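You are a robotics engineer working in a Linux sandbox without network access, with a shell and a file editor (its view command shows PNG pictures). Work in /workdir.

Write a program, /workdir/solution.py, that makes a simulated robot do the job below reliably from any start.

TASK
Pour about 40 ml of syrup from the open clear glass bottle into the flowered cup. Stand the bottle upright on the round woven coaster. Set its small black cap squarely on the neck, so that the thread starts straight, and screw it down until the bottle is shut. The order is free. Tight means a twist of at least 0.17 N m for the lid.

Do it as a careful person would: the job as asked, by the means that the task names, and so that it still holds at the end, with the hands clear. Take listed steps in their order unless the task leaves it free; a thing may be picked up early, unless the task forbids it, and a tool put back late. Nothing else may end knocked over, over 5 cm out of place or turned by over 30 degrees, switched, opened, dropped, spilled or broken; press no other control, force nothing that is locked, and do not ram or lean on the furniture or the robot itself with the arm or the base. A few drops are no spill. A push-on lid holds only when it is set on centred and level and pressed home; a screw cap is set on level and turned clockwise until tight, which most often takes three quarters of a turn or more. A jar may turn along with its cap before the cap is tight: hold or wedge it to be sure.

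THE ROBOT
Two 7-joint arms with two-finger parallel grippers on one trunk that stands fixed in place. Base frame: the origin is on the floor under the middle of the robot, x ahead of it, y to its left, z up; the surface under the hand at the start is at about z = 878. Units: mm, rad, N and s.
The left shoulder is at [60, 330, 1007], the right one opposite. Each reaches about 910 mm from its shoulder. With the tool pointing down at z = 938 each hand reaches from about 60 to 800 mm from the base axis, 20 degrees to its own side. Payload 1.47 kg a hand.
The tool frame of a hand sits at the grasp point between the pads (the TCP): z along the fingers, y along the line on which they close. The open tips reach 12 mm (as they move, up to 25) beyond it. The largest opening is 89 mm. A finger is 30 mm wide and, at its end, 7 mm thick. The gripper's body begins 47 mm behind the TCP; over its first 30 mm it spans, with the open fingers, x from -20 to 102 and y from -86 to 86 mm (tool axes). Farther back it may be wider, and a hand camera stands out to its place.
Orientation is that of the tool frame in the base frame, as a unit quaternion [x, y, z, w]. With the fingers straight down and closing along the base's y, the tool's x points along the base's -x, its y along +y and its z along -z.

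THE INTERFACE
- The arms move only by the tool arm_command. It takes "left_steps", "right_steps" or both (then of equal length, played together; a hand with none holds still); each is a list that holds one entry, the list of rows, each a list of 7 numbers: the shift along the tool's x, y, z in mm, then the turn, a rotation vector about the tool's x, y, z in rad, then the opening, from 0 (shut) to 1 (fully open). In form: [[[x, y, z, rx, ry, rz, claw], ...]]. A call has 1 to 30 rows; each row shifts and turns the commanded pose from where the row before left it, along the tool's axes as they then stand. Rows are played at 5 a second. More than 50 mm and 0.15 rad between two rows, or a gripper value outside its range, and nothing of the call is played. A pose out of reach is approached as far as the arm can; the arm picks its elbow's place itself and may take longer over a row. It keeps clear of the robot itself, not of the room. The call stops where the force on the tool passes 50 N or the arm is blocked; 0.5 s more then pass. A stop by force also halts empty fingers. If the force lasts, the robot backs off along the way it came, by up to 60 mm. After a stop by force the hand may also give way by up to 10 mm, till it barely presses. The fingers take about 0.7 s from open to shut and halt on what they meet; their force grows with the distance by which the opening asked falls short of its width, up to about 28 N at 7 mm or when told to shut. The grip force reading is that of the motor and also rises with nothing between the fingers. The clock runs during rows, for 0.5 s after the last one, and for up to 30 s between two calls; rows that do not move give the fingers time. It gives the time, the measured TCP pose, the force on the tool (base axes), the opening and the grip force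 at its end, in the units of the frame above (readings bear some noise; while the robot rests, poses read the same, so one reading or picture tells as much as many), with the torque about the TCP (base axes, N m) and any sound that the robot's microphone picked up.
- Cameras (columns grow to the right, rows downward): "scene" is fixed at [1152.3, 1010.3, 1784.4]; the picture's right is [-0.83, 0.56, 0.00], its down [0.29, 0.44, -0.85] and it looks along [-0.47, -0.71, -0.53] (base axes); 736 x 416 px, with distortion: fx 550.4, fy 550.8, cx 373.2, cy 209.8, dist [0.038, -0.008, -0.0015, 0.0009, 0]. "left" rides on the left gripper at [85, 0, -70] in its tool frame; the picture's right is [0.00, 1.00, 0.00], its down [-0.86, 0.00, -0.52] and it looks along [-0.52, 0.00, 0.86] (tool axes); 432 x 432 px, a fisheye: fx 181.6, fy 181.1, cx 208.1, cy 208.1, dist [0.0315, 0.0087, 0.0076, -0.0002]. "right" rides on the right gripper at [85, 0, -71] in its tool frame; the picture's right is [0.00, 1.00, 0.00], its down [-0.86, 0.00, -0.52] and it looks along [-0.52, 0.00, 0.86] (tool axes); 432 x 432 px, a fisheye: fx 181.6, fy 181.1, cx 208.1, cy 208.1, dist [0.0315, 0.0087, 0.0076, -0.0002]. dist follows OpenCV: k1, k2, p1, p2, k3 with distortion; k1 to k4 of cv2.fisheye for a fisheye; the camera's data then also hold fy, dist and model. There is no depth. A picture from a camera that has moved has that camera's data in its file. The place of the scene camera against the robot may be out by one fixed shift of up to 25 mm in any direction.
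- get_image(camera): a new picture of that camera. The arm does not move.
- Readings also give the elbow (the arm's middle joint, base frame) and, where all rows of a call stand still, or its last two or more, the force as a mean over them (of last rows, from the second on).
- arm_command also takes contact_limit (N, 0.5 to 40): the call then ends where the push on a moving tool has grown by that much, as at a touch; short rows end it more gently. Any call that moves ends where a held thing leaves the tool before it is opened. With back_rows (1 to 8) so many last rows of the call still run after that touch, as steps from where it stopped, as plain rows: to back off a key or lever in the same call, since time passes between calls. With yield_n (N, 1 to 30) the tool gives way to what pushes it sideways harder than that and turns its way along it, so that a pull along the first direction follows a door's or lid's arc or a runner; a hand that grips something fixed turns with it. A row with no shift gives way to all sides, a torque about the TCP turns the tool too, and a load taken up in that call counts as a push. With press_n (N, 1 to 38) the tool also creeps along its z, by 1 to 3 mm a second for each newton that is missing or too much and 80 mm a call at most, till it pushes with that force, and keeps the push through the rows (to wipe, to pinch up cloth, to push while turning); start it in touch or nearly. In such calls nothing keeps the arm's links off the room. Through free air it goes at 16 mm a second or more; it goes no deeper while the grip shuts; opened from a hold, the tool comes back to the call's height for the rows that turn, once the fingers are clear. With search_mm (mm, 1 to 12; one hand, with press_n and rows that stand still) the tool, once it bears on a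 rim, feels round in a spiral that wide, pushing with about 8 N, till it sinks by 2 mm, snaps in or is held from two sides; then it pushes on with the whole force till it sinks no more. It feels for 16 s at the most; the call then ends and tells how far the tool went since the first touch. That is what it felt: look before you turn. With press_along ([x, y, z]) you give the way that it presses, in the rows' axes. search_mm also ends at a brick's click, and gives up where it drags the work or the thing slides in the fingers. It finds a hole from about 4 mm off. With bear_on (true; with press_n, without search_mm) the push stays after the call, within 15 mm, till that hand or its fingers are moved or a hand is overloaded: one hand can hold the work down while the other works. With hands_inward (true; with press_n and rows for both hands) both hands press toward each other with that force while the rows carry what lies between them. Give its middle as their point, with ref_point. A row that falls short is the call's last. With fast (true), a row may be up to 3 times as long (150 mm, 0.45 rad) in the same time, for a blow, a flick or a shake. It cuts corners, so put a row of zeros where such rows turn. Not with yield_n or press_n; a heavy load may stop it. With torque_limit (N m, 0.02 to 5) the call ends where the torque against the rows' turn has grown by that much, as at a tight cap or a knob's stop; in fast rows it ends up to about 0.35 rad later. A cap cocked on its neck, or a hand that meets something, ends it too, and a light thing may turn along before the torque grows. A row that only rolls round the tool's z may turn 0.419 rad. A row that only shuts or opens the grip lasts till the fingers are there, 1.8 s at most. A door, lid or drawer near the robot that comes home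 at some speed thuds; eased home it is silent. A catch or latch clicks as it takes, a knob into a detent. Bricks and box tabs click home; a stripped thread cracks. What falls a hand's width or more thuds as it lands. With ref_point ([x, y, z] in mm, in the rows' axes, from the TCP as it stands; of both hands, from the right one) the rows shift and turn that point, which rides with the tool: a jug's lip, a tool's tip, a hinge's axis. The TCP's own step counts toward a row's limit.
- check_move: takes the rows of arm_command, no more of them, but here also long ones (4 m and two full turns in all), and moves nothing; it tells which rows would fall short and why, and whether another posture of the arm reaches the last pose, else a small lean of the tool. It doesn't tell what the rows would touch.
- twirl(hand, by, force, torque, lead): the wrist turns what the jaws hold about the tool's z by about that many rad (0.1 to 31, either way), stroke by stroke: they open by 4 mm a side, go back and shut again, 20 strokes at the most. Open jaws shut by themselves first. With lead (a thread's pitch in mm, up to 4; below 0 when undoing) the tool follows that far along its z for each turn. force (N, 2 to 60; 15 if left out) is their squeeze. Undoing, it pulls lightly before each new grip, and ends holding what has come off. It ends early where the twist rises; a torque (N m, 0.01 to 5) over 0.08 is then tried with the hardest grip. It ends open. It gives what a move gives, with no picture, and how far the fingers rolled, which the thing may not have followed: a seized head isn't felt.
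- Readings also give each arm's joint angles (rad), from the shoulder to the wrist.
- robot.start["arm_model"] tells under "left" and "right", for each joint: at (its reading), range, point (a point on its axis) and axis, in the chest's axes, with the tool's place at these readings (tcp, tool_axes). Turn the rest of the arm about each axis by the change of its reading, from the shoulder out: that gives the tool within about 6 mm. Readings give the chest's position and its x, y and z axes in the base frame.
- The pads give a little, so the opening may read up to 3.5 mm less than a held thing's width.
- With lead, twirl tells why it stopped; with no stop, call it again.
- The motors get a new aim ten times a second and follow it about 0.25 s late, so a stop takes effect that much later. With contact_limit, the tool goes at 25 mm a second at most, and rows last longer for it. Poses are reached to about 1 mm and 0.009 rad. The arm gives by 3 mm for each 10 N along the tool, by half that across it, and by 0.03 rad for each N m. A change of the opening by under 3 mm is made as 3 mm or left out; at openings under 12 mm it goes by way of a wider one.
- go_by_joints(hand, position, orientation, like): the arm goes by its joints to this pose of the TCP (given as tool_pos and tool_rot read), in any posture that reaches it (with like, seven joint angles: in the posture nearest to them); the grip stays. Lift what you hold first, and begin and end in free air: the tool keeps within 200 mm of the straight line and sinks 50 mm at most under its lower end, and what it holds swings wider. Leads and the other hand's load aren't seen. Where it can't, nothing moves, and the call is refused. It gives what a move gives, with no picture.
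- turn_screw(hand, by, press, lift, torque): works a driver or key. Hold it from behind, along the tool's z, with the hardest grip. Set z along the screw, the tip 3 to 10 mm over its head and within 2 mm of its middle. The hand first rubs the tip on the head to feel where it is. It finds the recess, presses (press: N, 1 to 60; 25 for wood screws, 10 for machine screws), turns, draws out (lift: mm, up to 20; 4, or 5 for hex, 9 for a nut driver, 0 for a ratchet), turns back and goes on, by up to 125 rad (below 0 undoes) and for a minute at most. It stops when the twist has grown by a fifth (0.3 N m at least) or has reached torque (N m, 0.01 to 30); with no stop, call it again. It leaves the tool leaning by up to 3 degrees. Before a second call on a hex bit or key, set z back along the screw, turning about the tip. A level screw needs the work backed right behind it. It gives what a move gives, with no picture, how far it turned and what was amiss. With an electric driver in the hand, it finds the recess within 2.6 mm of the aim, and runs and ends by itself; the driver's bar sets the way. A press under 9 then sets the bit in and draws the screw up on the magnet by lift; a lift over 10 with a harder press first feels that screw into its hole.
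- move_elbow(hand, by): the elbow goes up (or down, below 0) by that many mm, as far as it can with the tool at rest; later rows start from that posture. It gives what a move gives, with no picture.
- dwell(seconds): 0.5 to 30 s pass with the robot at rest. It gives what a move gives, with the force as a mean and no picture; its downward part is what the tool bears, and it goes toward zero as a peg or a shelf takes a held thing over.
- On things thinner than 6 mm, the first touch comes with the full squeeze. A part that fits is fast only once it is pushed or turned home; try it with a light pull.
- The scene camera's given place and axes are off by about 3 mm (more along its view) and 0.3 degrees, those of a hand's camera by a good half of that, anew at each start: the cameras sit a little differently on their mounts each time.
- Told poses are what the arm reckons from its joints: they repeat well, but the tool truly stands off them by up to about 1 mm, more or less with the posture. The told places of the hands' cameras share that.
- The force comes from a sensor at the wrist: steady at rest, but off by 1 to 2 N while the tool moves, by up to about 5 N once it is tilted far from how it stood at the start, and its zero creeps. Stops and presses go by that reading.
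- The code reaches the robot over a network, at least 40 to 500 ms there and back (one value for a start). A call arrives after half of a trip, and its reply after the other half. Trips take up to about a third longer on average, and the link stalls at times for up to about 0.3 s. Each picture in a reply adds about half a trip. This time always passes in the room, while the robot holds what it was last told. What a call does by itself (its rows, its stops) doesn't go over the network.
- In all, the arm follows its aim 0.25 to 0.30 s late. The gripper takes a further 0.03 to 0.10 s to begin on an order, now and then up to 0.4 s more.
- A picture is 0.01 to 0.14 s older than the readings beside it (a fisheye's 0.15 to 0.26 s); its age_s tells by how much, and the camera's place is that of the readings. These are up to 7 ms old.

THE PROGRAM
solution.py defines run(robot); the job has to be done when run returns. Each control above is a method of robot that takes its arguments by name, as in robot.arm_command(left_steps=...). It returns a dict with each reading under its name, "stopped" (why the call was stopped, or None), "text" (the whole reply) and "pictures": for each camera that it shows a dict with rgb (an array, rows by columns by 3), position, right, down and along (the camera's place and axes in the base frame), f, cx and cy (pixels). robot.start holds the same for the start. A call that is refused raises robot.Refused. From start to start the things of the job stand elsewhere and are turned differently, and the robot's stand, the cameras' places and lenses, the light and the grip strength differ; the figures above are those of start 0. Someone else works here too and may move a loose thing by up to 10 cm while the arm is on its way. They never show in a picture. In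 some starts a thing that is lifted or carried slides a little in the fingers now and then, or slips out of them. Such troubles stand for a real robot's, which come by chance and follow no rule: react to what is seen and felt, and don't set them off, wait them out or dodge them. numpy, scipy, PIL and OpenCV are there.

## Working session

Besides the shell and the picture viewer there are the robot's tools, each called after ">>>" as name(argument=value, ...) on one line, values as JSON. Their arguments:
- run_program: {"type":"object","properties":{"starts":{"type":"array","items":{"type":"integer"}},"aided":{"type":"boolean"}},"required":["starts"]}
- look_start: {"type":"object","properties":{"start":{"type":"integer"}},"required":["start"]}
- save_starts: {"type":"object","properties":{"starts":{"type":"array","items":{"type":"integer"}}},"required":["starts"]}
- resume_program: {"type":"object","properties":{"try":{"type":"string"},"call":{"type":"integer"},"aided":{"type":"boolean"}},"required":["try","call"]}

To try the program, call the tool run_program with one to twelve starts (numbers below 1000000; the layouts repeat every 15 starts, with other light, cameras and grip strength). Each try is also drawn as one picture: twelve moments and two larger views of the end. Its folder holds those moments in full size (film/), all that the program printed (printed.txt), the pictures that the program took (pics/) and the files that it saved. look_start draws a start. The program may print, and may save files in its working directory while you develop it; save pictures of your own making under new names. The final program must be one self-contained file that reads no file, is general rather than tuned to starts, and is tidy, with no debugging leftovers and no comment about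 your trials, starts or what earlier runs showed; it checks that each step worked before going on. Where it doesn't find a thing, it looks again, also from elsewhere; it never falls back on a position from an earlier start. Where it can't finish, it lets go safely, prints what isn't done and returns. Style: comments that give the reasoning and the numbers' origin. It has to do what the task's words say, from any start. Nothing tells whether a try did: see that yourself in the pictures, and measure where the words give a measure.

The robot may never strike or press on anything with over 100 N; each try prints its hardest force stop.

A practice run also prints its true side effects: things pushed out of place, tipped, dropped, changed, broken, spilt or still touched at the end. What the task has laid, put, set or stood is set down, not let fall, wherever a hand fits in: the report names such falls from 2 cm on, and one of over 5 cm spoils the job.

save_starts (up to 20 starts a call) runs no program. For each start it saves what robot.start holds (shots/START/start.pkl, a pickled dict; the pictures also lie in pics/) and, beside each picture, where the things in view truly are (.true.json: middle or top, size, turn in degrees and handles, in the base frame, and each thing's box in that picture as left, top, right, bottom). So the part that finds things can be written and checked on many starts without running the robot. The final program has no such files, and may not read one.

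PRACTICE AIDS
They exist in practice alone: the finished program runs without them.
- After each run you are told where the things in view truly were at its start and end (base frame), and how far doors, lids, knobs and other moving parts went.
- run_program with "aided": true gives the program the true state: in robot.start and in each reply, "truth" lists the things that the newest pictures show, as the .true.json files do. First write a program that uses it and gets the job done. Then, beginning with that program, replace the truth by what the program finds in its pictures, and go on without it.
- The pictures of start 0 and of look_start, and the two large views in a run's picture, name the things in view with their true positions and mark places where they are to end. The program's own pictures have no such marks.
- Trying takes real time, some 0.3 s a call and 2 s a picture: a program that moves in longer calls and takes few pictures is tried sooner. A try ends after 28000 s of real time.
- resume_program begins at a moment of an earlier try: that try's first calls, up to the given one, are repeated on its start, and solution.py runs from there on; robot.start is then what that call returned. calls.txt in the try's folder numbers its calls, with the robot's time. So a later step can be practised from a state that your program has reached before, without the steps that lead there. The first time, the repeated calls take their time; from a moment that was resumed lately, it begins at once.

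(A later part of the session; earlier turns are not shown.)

View /workdir/pics/s.png

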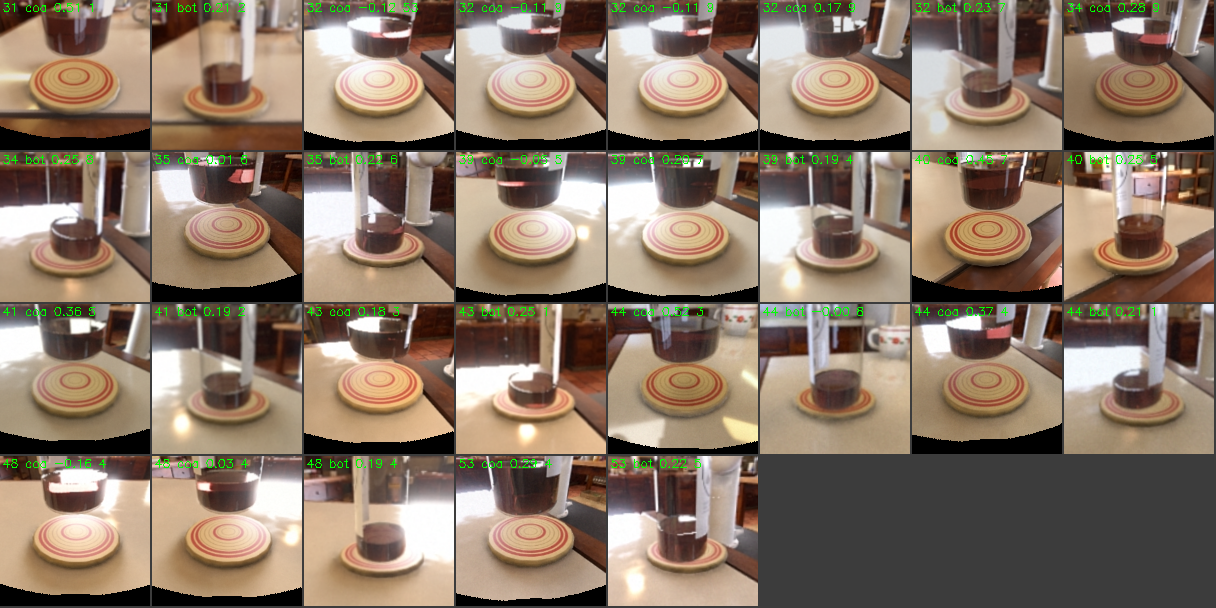

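View /workdir/pics/levels.png

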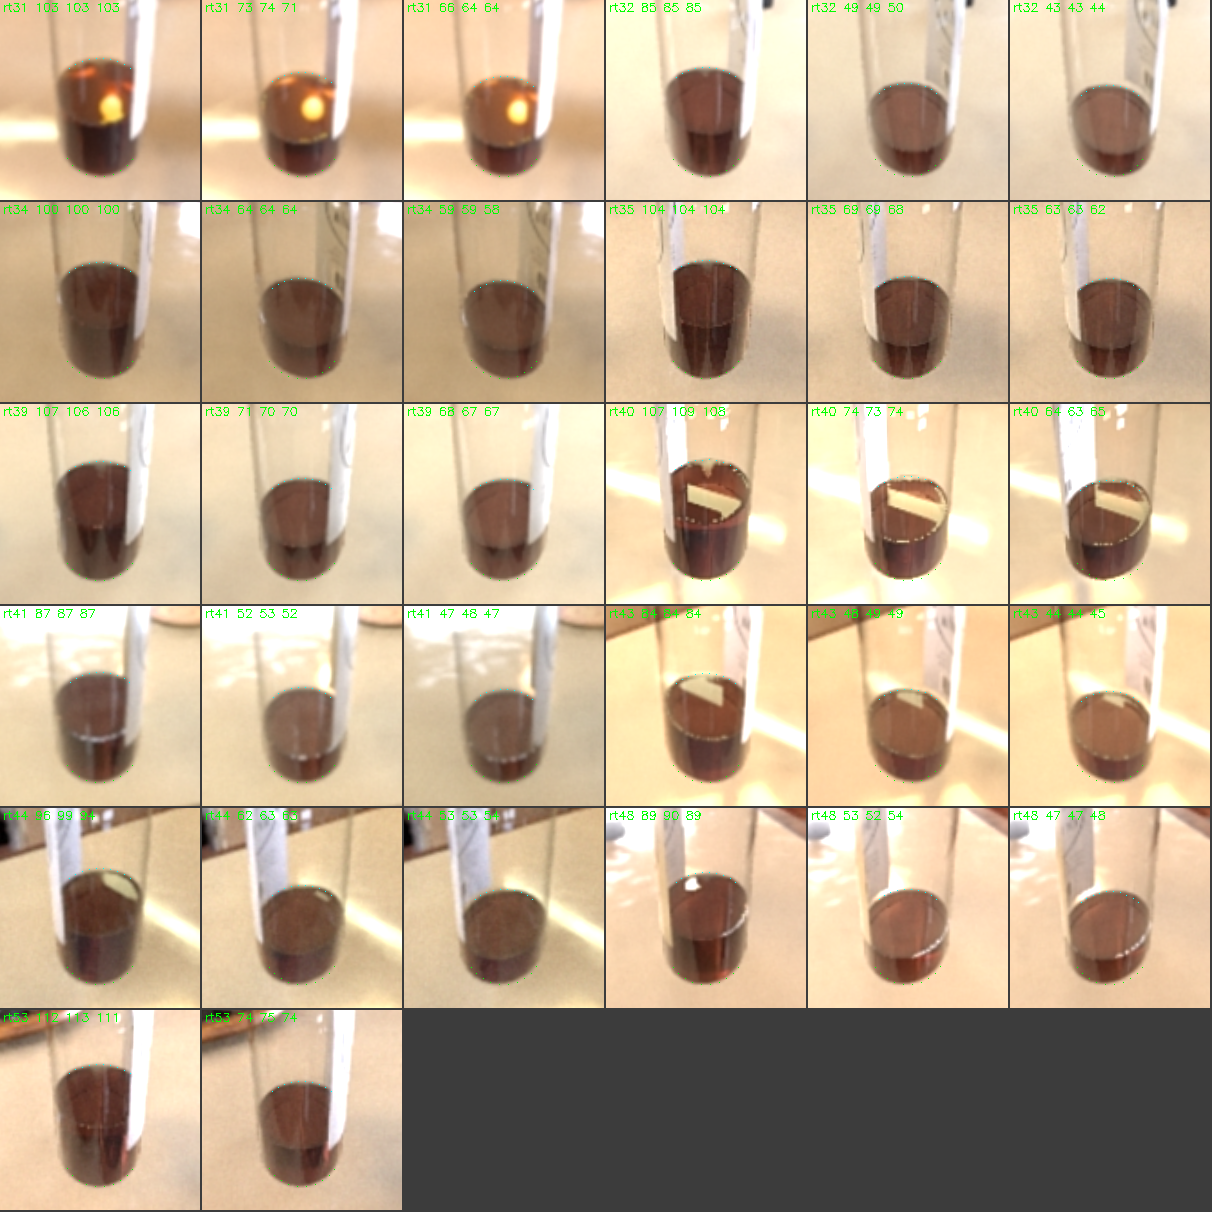

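```bash
cd /workdir; wc -l src/*.py; cat src/00_head.py src/10_arm.py
```

```text
  153 src/00_head.py
  158 src/10_arm.py
  222 src/20_body.py
   93 src/30_view.py
   43 src/40_find.py
  206 src/42_looks.py
   36 src/45_level.py
  135 src/50_ways.py
  649 src/60_job.py
 1695 total
"""Pour 40 ml of syrup into the cup, screw the cap on, stand the bottle on the coaster.

The left hand holds the bottle from the side with its camera underneath, where it
reads the syrup level through the glass. The right hand watches the cup and works
the cap from above. Every route is first rehearsed on a model of the arm, and every
thing is looked at again from close by just before it is used.

Units are mm, rad, N and s, in the robot's base frame, unless a name says otherwise.
"""
from collections import namedtuple
from contextlib import suppress
from itertools import product

import cv2
import numpy as np
from scipy import ndimage
from scipy.optimize import minimize
from scipy.spatial.distance import cdist
from scipy.spatial.transform import Rotation

rad = np.radians
UP = np.array([0.0, 0.0, 1.0])
HANDS = ("left", "right")
OTHER = {"left": "right", "right": "left"}
SIDE = {"left": 1.0, "right": -1.0}  # sign of y on a hand's own side

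# ---- The things (sizes of the parts, heights from the foot) ----
TABLE = 880.0  # nominal top; whatever is set down or picked low is guided by touch
BOTTLE_A, BOTTLE_B, BOTTLE_H = 37.5, 26.0, 183.0  # half axes of the oval body, height
SYRUP_A, SYRUP_B, SYRUP_FLOOR = 36.3, 24.8, 3.0  # the same inside the glass, and its floor
ML_PER_MM = np.pi * SYRUP_A * SYRUP_B / 1000
NECK_R = 13.0
RING_R, RING_H = 16.3, 160.0  # the black collar, the only part of the neck that shows well
CUP_R, CUP_FOOT_R, CUP_H, HANDLE_REACH = 35.0, 28.0, 68.0, 76.0
CAP_R, CAP_H = 18.0, 22.0
COASTER_R, COASTER_H = 46.0, 6.0
TRAY_R, TRAY_SETBACK = 150.0, 800.0  # the condiment tray, mid-table and this far from the near edge
OVERLAP = 16.0  # of cap and neck when the cap rests on the thread
PITCH = 3.0  # of that thread

# ---- The job ----
AMOUNT = 40.0  # ml
TIGHT = 0.24  # N m: the 0.17 asked for, and a margin for the wrist sensor's error
DRY_TILT = 75.0  # degrees: nothing runs out yet
# On its broad side the bottle holds back what lies behind its shoulder. With so many
# ml in it, the syrup starts to run at these tilts; a little past them, at 15 ml/s.
BRINK = (30, 55, 70, 85, 100, 130, 200), (102.7, 98.8, 96.9, 95.4, 94.2, 92.3, 88.0)
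PAST_BRINK, ML_PER_ROW = 4.0, 3.0
HOVER = 30.0  # of the cap over the bottle's mouth on its way there
CAP_HOVER = 75.0  # of the hand over its grip on the cap, for the last look
CAP_SPOT = np.array([590.0, -190.0, TABLE])  # in easy reach of the right hand, beyond where it screws
CAP_CARRY_H = 40.0  # leaves the fingers room to turn it over

# ---- The hand ----
FULL_OPENING = 89.0
LENS = np.array([85.0, 0.0, -70.0])  # the hand camera in the tool frame
LENS_TILT = rad(31)  # between its view and the fingers
TIP = 23.0  # how far the tips reach beyond the TCP when about 36 mm apart

# ---- How the bottle is held ----
# At 75 mm the pads are on the straight part of the body (it tapers from 100 mm on)
# and near its centre of mass. Pitched by 30 degrees and 6 mm short of the axis, the
# camera clears the table by 20 mm and the gripper's body the shoulder by 8 mm.
GRIP_H, GRIP_SHORT, GRIP_PITCH = 75.0, 6.0, rad(30)
BROADSIDE = 58.0  # a wider grip is 30 degrees or more askew on the oval
BACK_OFF = 100.0  # along the fingers: their tips are then 40 mm clear of the bottle
CARRY_H = 25.0  # low, so that a slip does little harm, yet with room to sag in the grip
MAX_SAG = 12.0  # the lip then still has 20 mm to the cup's wall
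POUR_OFFSET = 150.0  # from the cup to the upright bottle: the fingers' linkage clears the handle
TIP_GAP = 3.5  # between the finger tips and the table when they shut on the cap
SAFE_Z = 1220.0  # joint moves sink 50 mm and the camera hangs 105 mm: still over the bottle


class Setback(Exception):
    """A step did not work out; the caller looks again and retries."""


class NoWay(Setback):
    """The arm has no clear way to do what was planned."""


# ======================================================================= geometry

def heading(azimuth):
    return np.array([np.cos(azimuth), np.sin(azimuth), 0.0])


def azimuth_of(v):
    return float(np.arctan2(v[1], v[0]))


def wrap(angle, period=2 * np.pi):
    return (angle + period / 2) % period - period / 2


def at(place, z):
    """The point at height z over a place."""
    return np.array([place[0], place[1], z], float)


def apart(a, b):
    """Distance in plan."""
    return float(np.hypot(a[0] - b[0], a[1] - b[1]))


def turn(vector):
    return Rotation.from_rotvec(vector).as_matrix()


def turn_between(R0, R1):
    """Rotation vector from R0 to R1, in the axes of R0."""
    return Rotation.from_matrix(R0.T @ R1).as_rotvec()


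def tool_axes(azimuth, pitch):
    """Fingers along `azimuth`, `pitch` below level, closing level, camera underneath."""
    z = heading(azimuth) * np.cos(pitch) - UP * np.sin(pitch)
    y = heading(azimuth + np.pi / 2)
    return np.column_stack([np.cross(y, z), y, z])


def view_pose(target, azimuth, elevation, distance):
    """Tool pose that shows `target` from `elevation`, clear of the fingers.

    They cover the picture from 10 degrees off its middle, so the target is put 8
    degrees to the other side."""
    lens = target - distance * tool_axes(azimuth, elevation)[:, 2]
    R = tool_axes(azimuth, elevation + LENS_TILT - rad(8))
    return lens - R @ LENS, R


def side_grip(foot, azimuth):
    """Tool pose that holds an upright bottle whose foot is at `foot`."""
    return foot + GRIP_H * UP - GRIP_SHORT * heading(azimuth), tool_axes(azimuth, GRIP_PITCH)


# The held bottle in the tool frame: its foot, and its axes (x ahead, z up its axis).
HELD_AXES = tool_axes(0.0, GRIP_PITCH).T
HELD_FOOT = HELD_AXES @ np.array([GRIP_SHORT, 0.0, -GRIP_H])


def in_steps(start, poses, step, angle):
    """The poses, with enough in between that none is more than a step from the last."""
    (p0, R0), out = start, []
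    for p1, R1, *rest in poses:
        w = turn_between(R0, R1)
        n = max(1, int(np.ceil(max(np.linalg.norm(p1 - p0) / step, np.linalg.norm(w) / angle))))
        shares = np.arange(1, n + 1) / n
        for share, R in zip(shares, R0 @ turn(shares[:, None] * w)):
            out.append((p0 + (p1 - p0) * share, R, *rest))
        p0, R0 = p1, R1
    return out


# ===================================================================== arm model

# Balls (x, y, z, radius) in the tool frame that cover the hand, after the gripper's data.
FINGER_BALLS = [(0, s * 47, 2, 16) for s in (-1, 1)]
HAND_BALLS = np.array(
    FINGER_BALLS
    + [(0, s * 52, -30, 17) for s in (-1, 1)] + [(0, s * 72, -55, 14) for s in (-1, 1)]  # linkage
    + [(3, s * 28, -82, 34) for s in (-1, 1)] + [(3, 0, -125, 52), (-35, 0, -100, 27)]  # body
    + [(92, 0, -82, 21), (60, 0, -105, 14)]  # camera and stalk
    + [(0, 0, -175, 50), (0, 0, -240, 55)], float)  # wrist
LINK_RADII = np.array([65.0, 60.0, 65.0, 70.0, 75.0, 65.0])  # wrist joint to upper arm
BALL_RADII = np.concatenate([HAND_BALLS[:, 3], LINK_RADII])
BOTTLE_BALLS = np.array([(*(HELD_FOOT + HELD_AXES[:, 2] * h), r)
                         for h, r in ((18, 42), (60, 38), (100, 38), (135, 27), (168, 18))])

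# Starting guesses that lead to each kind of posture: three places of the elbow,
# and the wrist bent either way to either side.
POSTURE_SEEDS = np.array([
    (j1, 0.2, j3, 1.7, s * j5, j6, s * j7)
    for j1, j3 in ((0.9, -0.6), (0.3, 0.0), (-0.3, 0.6)) for s in (-1, 1)
    for j5, j6, j7 in ((0.7, -0.6, 2.5), (1.9, -0.8, 1.2), (1.2, 0.6, 1.8), (2.4, 0.4, 0.6),
                       (0.1, 1.4, 2.2), (0.1, 1.4, 0.7))])


class Arm:
    """Kinematics of one arm, for many postures at once (arrays of n by 7 angles)."""

    def __init__(self, model, chest, chest_axes):
        self.zero = np.array(model["at"])
        self.low, self.high = np.array(model["range"]).T
        self.points = np.array(model["point"]) @ chest_axes + chest
        axes = np.array(model["axis"]) @ chest_axes
        self.axes = axes / np.linalg.norm(axes, axis=1, keepdims=True)
        self.tcp = np.array(model["tcp"]) @ chest_axes + chest
        self.tool = Rotation.from_matrix((np.array(model["tool_axes"]) @ chest_axes).T).as_matrix()
        self.cross = np.array([np.cross(np.eye(3), a) for a in self.axes])
        self.shoulder = self.points[1]

    def forward(self, Q):
        """TCP, tool axes, and a point and the direction of each joint's axis."""
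        change = (Q - self.zero)[..., None, None]
        turns = np.eye(3) + np.sin(change) * self.cross + (1 - np.cos(change)) * (self.cross @ self.cross)
        R, shift = np.tile(np.eye(3), (len(Q), 1, 1)), np.zeros((len(Q), 3))
        points, axes = np.zeros((2, len(Q), 7, 3))
        for j in range(7):
            points[:, j], axes[:, j] = R @ self.points[j] + shift, R @ self.axes[j]
            R = R @ turns[:, j]
            shift = points[:, j] - R @ self.points[j]
        return R @ self.tcp + shift, R @ self.tool, points, axes

    def solve(self, p, R, Q, rounds, margin):
        """Move Q by least joint motion to the poses, as the robot does. Gives Q, reached."""
        low, high, scale = self.low + margin, self.high - margin, 300.0  # mm that weigh as 1 rad
        for done in range(rounds + 1):
            tcp, tool, points, axes = self.forward(Q)
            twist = Rotation.from_matrix(R @ tool.transpose(0, 2, 1)).as_rotvec()
            error = np.hstack([(p - tcp) / scale, twist])
            reached = np.linalg.norm(error, axis=1) < 4e-3
            if done == rounds or reached.all():
                return Q, reached
            J = np.concatenate([np.cross(axes, tcp[:, None] - points) / scale, axes], axis=2)
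            for _ in range(2):  # the second pass leaves out joints that push against their end
                normal = J.transpose(0, 2, 1) @ J + 1e-3 * np.eye(6)
                step = (J @ np.linalg.solve(normal, error[..., None]))[..., 0]
                J = J * ~((Q <= low) & (step < 0) | (Q >= high) & (step > 0))[..., None]
            step /= np.maximum(1.0, 2 * np.abs(step).max(axis=1, keepdims=True))
            Q = np.clip(Q + step, low, high)

    def postures(self, p, R):
        """Distinct elbow-up postures that reach a pose."""
        Q, good = self.solve(p, R, POSTURE_SEEDS, 40, 0.15)
        good &= (self.forward(Q)[2][:, 3, 2] > self.shoulder[2] + 100) & (np.abs(Q[:, [0, 2]]).max(axis=1) < 2)
        distinct = []
        for q in Q[good]:
            if all(np.abs(q - known).max() > 0.7 for known in distinct):
                distinct.append(q)
        return distinct

    def balls(self, Q):
        """Centres of the balls that cover hand and arm; also the TCP and tool axes."""
        tcp, tool, points, _ = self.forward(Q)
        elbow, wrist = points[:, 3], points[:, 5]
        links = [wrist + (elbow - wrist) * s for s in (0, 0.3, 0.55, 0.8, 1)] + [(elbow + self.shoulder) / 2]
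        hand = tcp[:, None] + HAND_BALLS[:, :3] @ tool.transpose(0, 2, 1)
        return np.concatenate([hand, np.stack(links, axis=1)], axis=1), tcp, tool


# ====================================================================== planning

# A route is a list of (position, axes, mode) with a cost and whatever describes it.
# The mode tells how the bottle counts on the way to that pose.
FREE, CLOSE, LOADED = range(3)  # an obstacle; about to be gripped; riding in the hand
Route = namedtuple("Route", "poses cost about")
Plan = namedtuple("Plan", "cost hand route posture")  # posture None: start as the arm stands
Post = namedtuple("Post", "place radius top")  # an upright cylinder to keep off
MAST = Post(np.array([60.0, 0.0]), 45, 3000)  # between the robot's shoulders
OUTLINES = {  # radius and height of the posts that stand for a thing
    "bottle": ((BOTTLE_A, 120), (25, BOTTLE_H + 10)),
    "cup": ((CUP_R + 6, CUP_H + 2), (HANDLE_REACH, CUP_H - 6)),  # the handle may point anywhere
    "cap": ((CAP_R + 4, CAP_H),),
    "tray": ((TRAY_R, 310),)}  # with its tall condiments


def gap_to_posts(centres, radii, posts):
    """Smallest gap between each set of balls and the posts."""
    gap = np.full(len(centres), np.inf)
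    for post in posts:
        aside = np.linalg.norm(centres[..., :2] - post.place[:2], axis=-1) - post.radius
        above = centres[..., 2] - post.top
        gap = np.minimum(gap, (np.hypot(np.maximum(aside, 0), np.maximum(above, 0)) - radii).min(axis=1))
    return gap


class Room:
    """What one arm has to keep clear of."""

    def __init__(self, things, bottle, robot_posts, other_arm):
        self.things, self.bottle, self.robot_posts, self.other_arm = things, bottle, robot_posts, other_arm

    def gap(self, arm, Q, modes):
        centres, tcp, tool = arm.balls(Q)
        # Tips and linkage go near the table only on purpose, so they are left out of that.
        over_table = (centres[..., 2] - BALL_RADII - TABLE)[:, 4:].min(axis=1)
        between = cdist(centres.reshape(-1, 3), self.other_arm[:, :3]) - self.other_arm[:, 3]
        gap = np.min([over_table + 10, gap_to_posts(centres, BALL_RADII, self.things),
                      gap_to_posts(centres[:, :-3], BALL_RADII[:-3], self.robot_posts),
                      (between.min(axis=1).reshape(len(Q), -1) - BALL_RADII).min(axis=1)], axis=0)
        gap = np.where(modes == FREE, np.minimum(gap, gap_to_posts(centres, BALL_RADII, self.bottle)), gap)
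        load = tcp[:, None] + BOTTLE_BALLS[:, :3] @ tool.transpose(0, 2, 1)
        return np.where(modes == LOADED, np.minimum(gap, gap_to_posts(load, BOTTLE_BALLS[:, 3], self.things)), gap)


def rehearse(arm, room, tracks, Q):
    """Follow each track of poses from its posture; gives a cost, infinite where it fails.

    The robot's own solver differs a little from this one, so routes that come near a
    joint's end, full stretch or an obstacle, or that whip a joint round, cost more."""
    n = len(tracks)
    Q, lengths = np.array(Q), np.array([len(track) for track in tracks])
    margin, gap, bend, whip = np.full(n, 0.5), np.full(n, 25.0), np.full(n, 30.0), np.zeros(n)
    alive = np.ones(n, bool)
    for t in range(lengths.max()):
        live = np.flatnonzero(alive & (lengths > t))
        if not len(live):
            break
        p, R, modes = (np.array(part) for part in zip(*(tracks[i][t] for i in live)))
        q, reached = arm.solve(p, R, Q[live], 6, 0.02)
        whip[live] = np.maximum(whip[live], np.abs(q - Q[live]).max(axis=1))
        Q[live] = q
        margin[live] = np.minimum(margin[live], np.minimum(q - arm.low, arm.high - q).min(axis=1))
        gap[live] = np.minimum(gap[live], room.gap(arm, q, modes))
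        stretch = np.linalg.norm(arm.forward(q)[2][:, 5] - arm.shoulder, axis=1)
        bend[live] = np.minimum(bend[live], 648.0 - stretch)  # upper arm and forearm in line
        alive[live] = reached & (gap[live] > 2) & (bend[live] > 3) & (whip[live] < 1.0)
    cost = 3 * (1 - margin / 0.5) ** 2 + 3 * (1 - gap / 25) ** 2 + 2 * (1 - bend / 30) ** 2 + 2 * whip
    return np.where(alive, cost, np.inf)
```

```bash
cd /workdir; cat src/20_body.py src/30_view.py
```

```text
# ======================================================================== motion

# The height of the point to look at, and the best distance and elevation (degrees). From
# steeply above, the syrup's bottom edge fades and the cup's flowers do not show.
VANTAGES = {"bottle": (30, 330, 38), "cup": (CUP_H, 320, 50), "cap": (10, 260, 62), "coaster": (0, 320, 62)}


class Body:
    """The robot with its latest readings, and moves that are planned and checked."""

    def __init__(self, robot):
        self.robot, self.now = robot, robot.start
        chest, axes = np.array(self.now["chest position"]), np.array(self.now["chest axes"])
        self.arms = {h: Arm(robot.start["arm_model"][h], chest, axes) for h in HANDS}
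        self.claw = {h: 1.0 for h in HANDS}
        self.places = {}  # name -> where the thing was last seen standing
        self.carrier = None  # the hand that has lifted the bottle

    # ---- readings

    def call(self, control, **arguments):
        reply = getattr(self.robot, control)(**arguments)
        if "left_tool_pos" in reply:
            self.now = reply
        return reply

    def pose(self, hand):
        return np.array(self.now[hand + "_tool_pos"]), Rotation.from_quat(self.now[hand + "_tool_rot"]).as_matrix()

    def azimuth(self, hand):
        """Where the fingers point in plan (for a hand that closes level)."""
        return azimuth_of(self.pose(hand)[1][:, 1]) - np.pi / 2

    def joints(self, hand):
        return np.array(self.now[hand + "_joint angles"])

    def width(self, hand):
        return self.now[hand + "_grip_width"]

    def picture(self, hand, whole=False):
        """A new picture. It is up to 0.26 s old and the arm lags, so let the arm settle."""
        self.call("dwell", seconds=0.5)
        picture = self.call("get_image", camera=hand)["pictures"][hand]
        return View(picture, self.pose(hand), None if whole else self.width(hand), self.balls(OTHER[hand]))

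    # ---- planning

    def balls(self, hand, ahead=()):
        """Balls (x, y, z, radius) that cover an arm and its load, now and along the poses ahead."""
        arm, Q = self.arms[hand], [self.joints(hand)[None]]
        for p, R, *_ in in_steps(self.pose(hand), ahead, 50.0, 0.3):
            Q.append(arm.solve(p, R, Q[-1], 8, 0.02)[0])
        centres, tcp, tool = arm.balls(np.vstack(Q))
        balls = np.dstack([centres, np.tile(BALL_RADII, (len(Q), 1))])
        if self.carrier == hand or ahead:
            load = tcp[:, None] + BOTTLE_BALLS[:, :3] @ tool.transpose(0, 2, 1)
            balls = np.hstack([balls, np.dstack([load, np.tile(BOTTLE_BALLS[:, 3], (len(Q), 1))])])
        return balls.reshape(-1, 4)

    def posts(self, *names):
        """Outlines are generous, but are cut back where they would keep the bottle from leaving its place."""
        foot = self.pose(self.carrier)[0] if self.carrier else self.places.get("bottle", MAST.place)
        return [Post(place, radius if name == "bottle" else min(radius, apart(place, foot) - 54), place[2] + height)
                for name, place in self.places.items() if name in names for radius, height in OUTLINES[name]]

    def plans(self, hand, routes, any_posture, ignore=(), others_way=()):
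        """The workable ways to follow one of the routes, cheapest first.

        With `any_posture` a route begins with a joint move to its first pose, which
        must be high up; otherwise it begins where the tool is. The things named in
        `ignore` are no obstacles; the other hand needs room for the poses `others_way`."""
        arm, q_now = self.arms[hand], self.joints(hand)
        options, tracks, known = [], [], {}
        for route in routes:
            if any_posture:
                first = route.poses[0]
                key = tuple(np.round(np.append(first[0], first[1]), 3))
                if key not in known:
                    known[key] = arm.postures(*first[:2])
                postures = known[key]
            else:
                first, postures = self.pose(hand), [None]
            if postures:
                options += [(route, q) for q in postures]
                tracks += [in_steps(first[:2], route.poses, 35.0, 0.16)] * len(postures)
        if not options:
            return []
        robot_posts = [Post(a.shoulder, 65, a.shoulder[2] + 60) for a in self.arms.values()] + [MAST]
        room = Room(self.posts(*({"cup", "cap", "tray"} - set(ignore))), self.posts(*({"bottle"} - set(ignore))),
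                    robot_posts, self.balls(OTHER[hand], others_way))
        starts = np.array([q_now if q is None else q for _, q in options])
        costs = rehearse(arm, room, tracks, starts) + 0.1 * np.abs(starts - q_now).max(axis=1)
        plans = [Plan(cost + route.cost, hand, route, q) for cost, (route, q) in zip(costs, options) if cost < np.inf]
        return sorted(plans, key=lambda plan: plan.cost)

    def shortlist(self, hand, routes, count, ignore=()):
        """What the cheapest routes that work in some posture are about, each once."""
        chosen = {}
        for plan in self.plans(hand, routes, True, ignore):
            chosen.setdefault(id(plan.route.about), plan.route.about)
        return list(chosen.values())[:count]

    def in_reach(self, hand, poses):
        """Ask the robot whether it can follow the poses from where it is."""
        rows = self.rows(hand, poses, 1000.0, 1.6)[:30]
        return "fall short" not in self.call("check_move", **{hand + "_steps": [rows]})["text"]

    def begin(self, plans):
        """Take up the cheapest plan that the robot also finds in reach; gives its route."""
        for plan in sorted(plans, key=lambda plan: plan.cost)[:8]:
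            if plan.posture is not None and not self.swing(plan.hand, *plan.route.poses[0][:2], plan.posture):
                continue
            if self.in_reach(plan.hand, plan.route.poses):
                return plan.route
            if plan.posture is not None:  # the arm has moved, so plans from where it stood are void
                return self.begin([p for p in plans if p.posture is not None and p.cost > plan.cost])
        raise NoWay("no clear way for the arm")

    # ---- moves

    def rows(self, hand, poses, step, angle):
        p0, R0 = self.pose(hand)
        rows = []
        for p, R, *_ in in_steps((p0, R0), poses, step, angle):
            rows.append([*map(float, R0.T @ (p - p0)), *map(float, turn_between(R0, R)), self.claw[hand]])
            p0, R0 = p, R
        return rows

    def still(self, hand, n):
        return [[0.0] * 6 + [self.claw[hand]]] * n

    def play(self, hand, rows, **options):
        """Play rows, 30 a call. Gives why they were stopped, or None."""
        for first in range(0, len(rows), 30):
            stopped = self.call("arm_command", **{hand + "_steps": [rows[first:first + 30]]}, **options)["stopped"]
            if stopped:
                return stopped
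        return None

    def move(self, hand, poses, step=40.0, angle=0.13, within=3.0):
        """Follow the poses, at `step` and `angle` a row, and check the arrival.

        Rows start from the arm's aim, which after a touch lies a few mm off where it
        stands; a miss of more than `within` is therefore made up for once."""
        for way, allowed in ((poses, within), (poses[-1:], 6.0)):
            stopped = self.play(hand, self.rows(hand, way, step, angle))
            p, R = self.pose(hand)
            miss = max(np.linalg.norm(p - poses[-1][0]), 100 * np.linalg.norm(turn_between(R, poses[-1][1])))
            if stopped or miss > 15:
                break
            if miss < allowed:
                return
        raise Setback(f"the {hand} hand did not arrive ({stopped or 'out of reach'})")

    def shift(self, hand, by, step=20.0):
        p, R = self.pose(hand)
        self.move(hand, [(p + by, R)], step)

    def lower(self, hand, depth, force, step=2.0):
        """Creep down until something pushes back. Tells whether it did."""
        p, R = self.pose(hand)
        return bool(self.play(hand, self.rows(hand, [(p - depth * UP, R)], step, 0.05), contact_limit=force))

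    def grip(self, hand, opening):
        """Open or shut the fingers to `opening` mm; gives the width they stop at."""
        self.claw[hand] = float(np.clip(opening / FULL_OPENING, 0, 1))
        self.play(hand, self.still(hand, 1))
        return self.width(hand)

    def rise(self, hand):
        """Lift an empty hand to where joint moves are safe, drawing in if it is stretched."""
        p, R = self.pose(hand)
        if p[2] > SAFE_Z - 30:
            return
        inward = -heading(azimuth_of(p - self.arms[hand].shoulder))
        routes = [Route([(at(p + inward * d, SAFE_Z), R, FREE)], abs(d) / 100, None) for d in (0, 60, 120, 200, -60)]
        plans = self.plans(hand, routes, False)
        self.play(hand, self.rows(hand, (plans[0].route if plans else routes[1]).poses, 40.0, 0.13))

    def swing(self, hand, p, R, posture):
        """Joint move of an empty hand to a high pose. Tells whether it got there."""
        self.rise(hand)
        try:
            self.call("go_by_joints", hand=hand, position=p.tolist(),
                      orientation=Rotation.from_matrix(R).as_quat().tolist(), like=posture.tolist())
        except self.robot.Refused:
            return False
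        return np.linalg.norm(self.pose(hand)[0] - p) < 10

    def go_to_one_of(self, hand, options, others_way=()):
        """Bring an empty hand to the best of the options (position, axes, cost)."""
        direct = [Route([(p, R, FREE)], cost, None) for p, R, cost in options]
        from_above = [Route([(at(p, max(p[2], SAFE_Z)), R, FREE), (p, R, FREE)], cost + 0.7, None)
                      for p, R, cost in options]
        route = self.begin(self.plans(hand, direct, False, others_way=others_way)
                           + self.plans(hand, from_above, True, others_way=others_way))
        self.move(hand, route.poses[-1:])

    def take_vantage(self, hand, name, aside=0.0, others_way=()):
        """Point the camera at a thing, as nearly from its best side as the sight is clear."""
        height, distance, best_elevation = VANTAGES[name]
        target = self.places[name] + height * UP
        azimuth = azimuth_of(target - self.arms[hand].shoulder) - SIDE[hand] * rad(aside)
        balls = self.balls(OTHER[hand], others_way)
        posts = [post for post in self.posts("bottle", "cup") if apart(post.place, target) > 20]
        options = []
        for elevation, more, farther in product((62, 50, 38, 27), (0, 25, -25, 50, -50, 80, -80), (1, 1.3, 1.7)):
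            p, R = view_pose(target, azimuth + rad(more), rad(elevation), distance * farther)
            sight = np.linspace(p + R @ LENS, target, 12)
            gap = min((cdist(sight[:-1], balls[:, :3]) - balls[:, 3]).min(), gap_to_posts(sight[None], 0, posts)[0])
            cost = abs(best_elevation - elevation) / 15 + abs(more) / 40 + 4 * (farther - 1) + np.clip(25 - gap, 0, 40) / 6
            options.append((p, R, cost))
        self.go_to_one_of(hand, options, others_way)

    def park(self, hand):
        """Put an empty hand out of the other's way, high on its own side."""
        side, p = SIDE[hand], self.pose(hand)[0]
        if side * p[1] < 380 or p[0] > 420 or p[2] < SAFE_Z - 30:
            spot = np.array([380.0, side * 400, SAFE_Z + 30])
            self.go_to_one_of(hand, [(spot, tool_axes(-side * rad(a), rad(75)), 0.0) for a in (20, 50, 80)])


# ====================================================================== pictures

class View:
    """A picture of a hand's fisheye camera, with what the robot itself hides left out."""

    def __init__(self, picture, tool_pose, opening=None, balls=()):
        self.lens = np.array(picture["position"], float)
        self.axes = np.array([picture["right"], picture["down"], picture["along"]], np.float32)
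        self.focal = np.array([picture["f"], picture["fy"]])
        self.middle = np.array([picture["cx"], picture["cy"]])
        self.dist = np.array(picture["dist"], np.float32)
        self.tool_pose = tool_pose
        self.raw = self.rgb = picture["rgb"].astype(np.float32)
        if opening is not None:
            self.rgb = np.where(self.hidden(opening, balls)[..., None], np.float32(np.nan), self.raw)

    def image_radius(self, angle):
        """The fisheye's law: distance from the middle, in focal lengths."""
        return angle * (1 + angle ** 2 * np.polyval(self.dist[::-1], angle ** 2))

    def hidden(self, opening, balls):
        rows, columns = np.indices(self.raw.shape[:2])
        flat = (np.dstack([columns, rows]) - self.middle) / self.focal
        radius = np.linalg.norm(flat, axis=2) + 1e-9
        angles = np.linspace(0, 1.5, 200)
        angle = np.interp(radius, self.image_radius(angles), angles)
        rays = np.dstack([flat * (np.sin(angle) / radius)[..., None], np.cos(angle)]) @ self.axes
        hidden = radius > 1.17  # the edge of the image circle
        # The own hand: follow each ray to the near and the far face of the fingers.
        own = rays @ self.tool_pose[1]
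        tip = np.interp(opening, (50, FULL_OPENING), (TIP, 12)) + 2  # they draw back as they open
        for face in (16.0, 8.0, 0.0, -8.0, -16.0):
            reach = (LENS[0] - face) / np.maximum(-own[..., 0], 1e-3)
            aside, ahead = np.abs(own[..., 1] * reach) - opening / 2, LENS[2] + own[..., 2] * reach
            finger = (aside > -3) & (aside < 13 + 0.7 * np.maximum(-ahead, 0)) & (ahead < tip)
            hidden |= finger | (ahead < -33)
        for *centre, r in balls:
            to_ball = centre - self.lens
            hidden |= rays @ to_ball > np.sqrt(max(to_ball @ to_ball - r * r, 0))
        return hidden

    def sample(self, points, masked=True):
        """Colours at an array of points; NaN where they cannot be seen."""
        local = (points.reshape(-1, points.shape[-2], 3) - self.lens).astype(np.float32) @ self.axes.T
        off = np.hypot(local[..., 0], local[..., 1]) + 1e-6
        scale = self.image_radius(np.minimum(np.arctan2(off, local[..., 2]), 1.5)) / off
        pixels = (self.middle + self.focal * local[..., :2] * scale[..., None]).astype(np.float32)
        colours = cv2.remap(self.rgb if masked else self.raw, pixels, None, cv2.INTER_LINEAR, borderValue=(np.nan,) * 3)
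        return colours.reshape(points.shape)

    def tints(self, points):
        return tints(self.sample(points))

    def steepness(self, places):
        """The sine of the angle at which places on the table are seen."""
        return (self.lens - places)[..., 2] / np.linalg.norm(self.lens - places, axis=-1)

    def overlooks(self, places, balls=()):
        """Whether the sight of the places passes the balls, and at 12 degrees or more; flatter, distances are lost."""
        clear, ray = self.steepness(places) > 0.2, places + 10 * UP - self.lens
        for *centre, r in balls:
            share = (ray @ (centre - self.lens) / np.sum(ray ** 2, axis=-1)).clip(0, 1)
            clear &= np.linalg.norm(self.lens + share[..., None] * ray - centre, axis=-1) > r
        return clear

    def shows(self, place):
        """Whether most of a thing at that place would be in the picture, and not behind the robot."""
        return np.isfinite(self.sample(place + 35 * (ROUND + UP))).mean() > 0.8

    def pixel_size(self, points):
        """The mm that a pixel covers at the points."""
        return np.linalg.norm(points - self.lens, axis=-1, keepdims=True) / self.focal[0]


def tints(rgb):
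    """Logarithmic brightness, redness and blueness.

    Exposure and colour cast drop out of their differences. The 12 grey levels keep the
    grain of dark pixels small."""
    r, g, b = np.moveaxis(np.log(rgb + 12), -1, 0)
    return np.array([(r + g + b) / 3, r - g, b - g])


def grid(x_range, y_range, step, z):
    """Points of a level plane, indexed by x and y."""
    x, y = np.meshgrid(np.arange(*x_range, step), np.arange(*y_range, step), indexing="ij")
    return np.dstack([x, y, np.full(x.shape, float(z))])


def patch(centre, half, step, z):
    return grid((centre[0] - half, centre[0] + half), (centre[1] - half, centre[1] + half), step, z)
```

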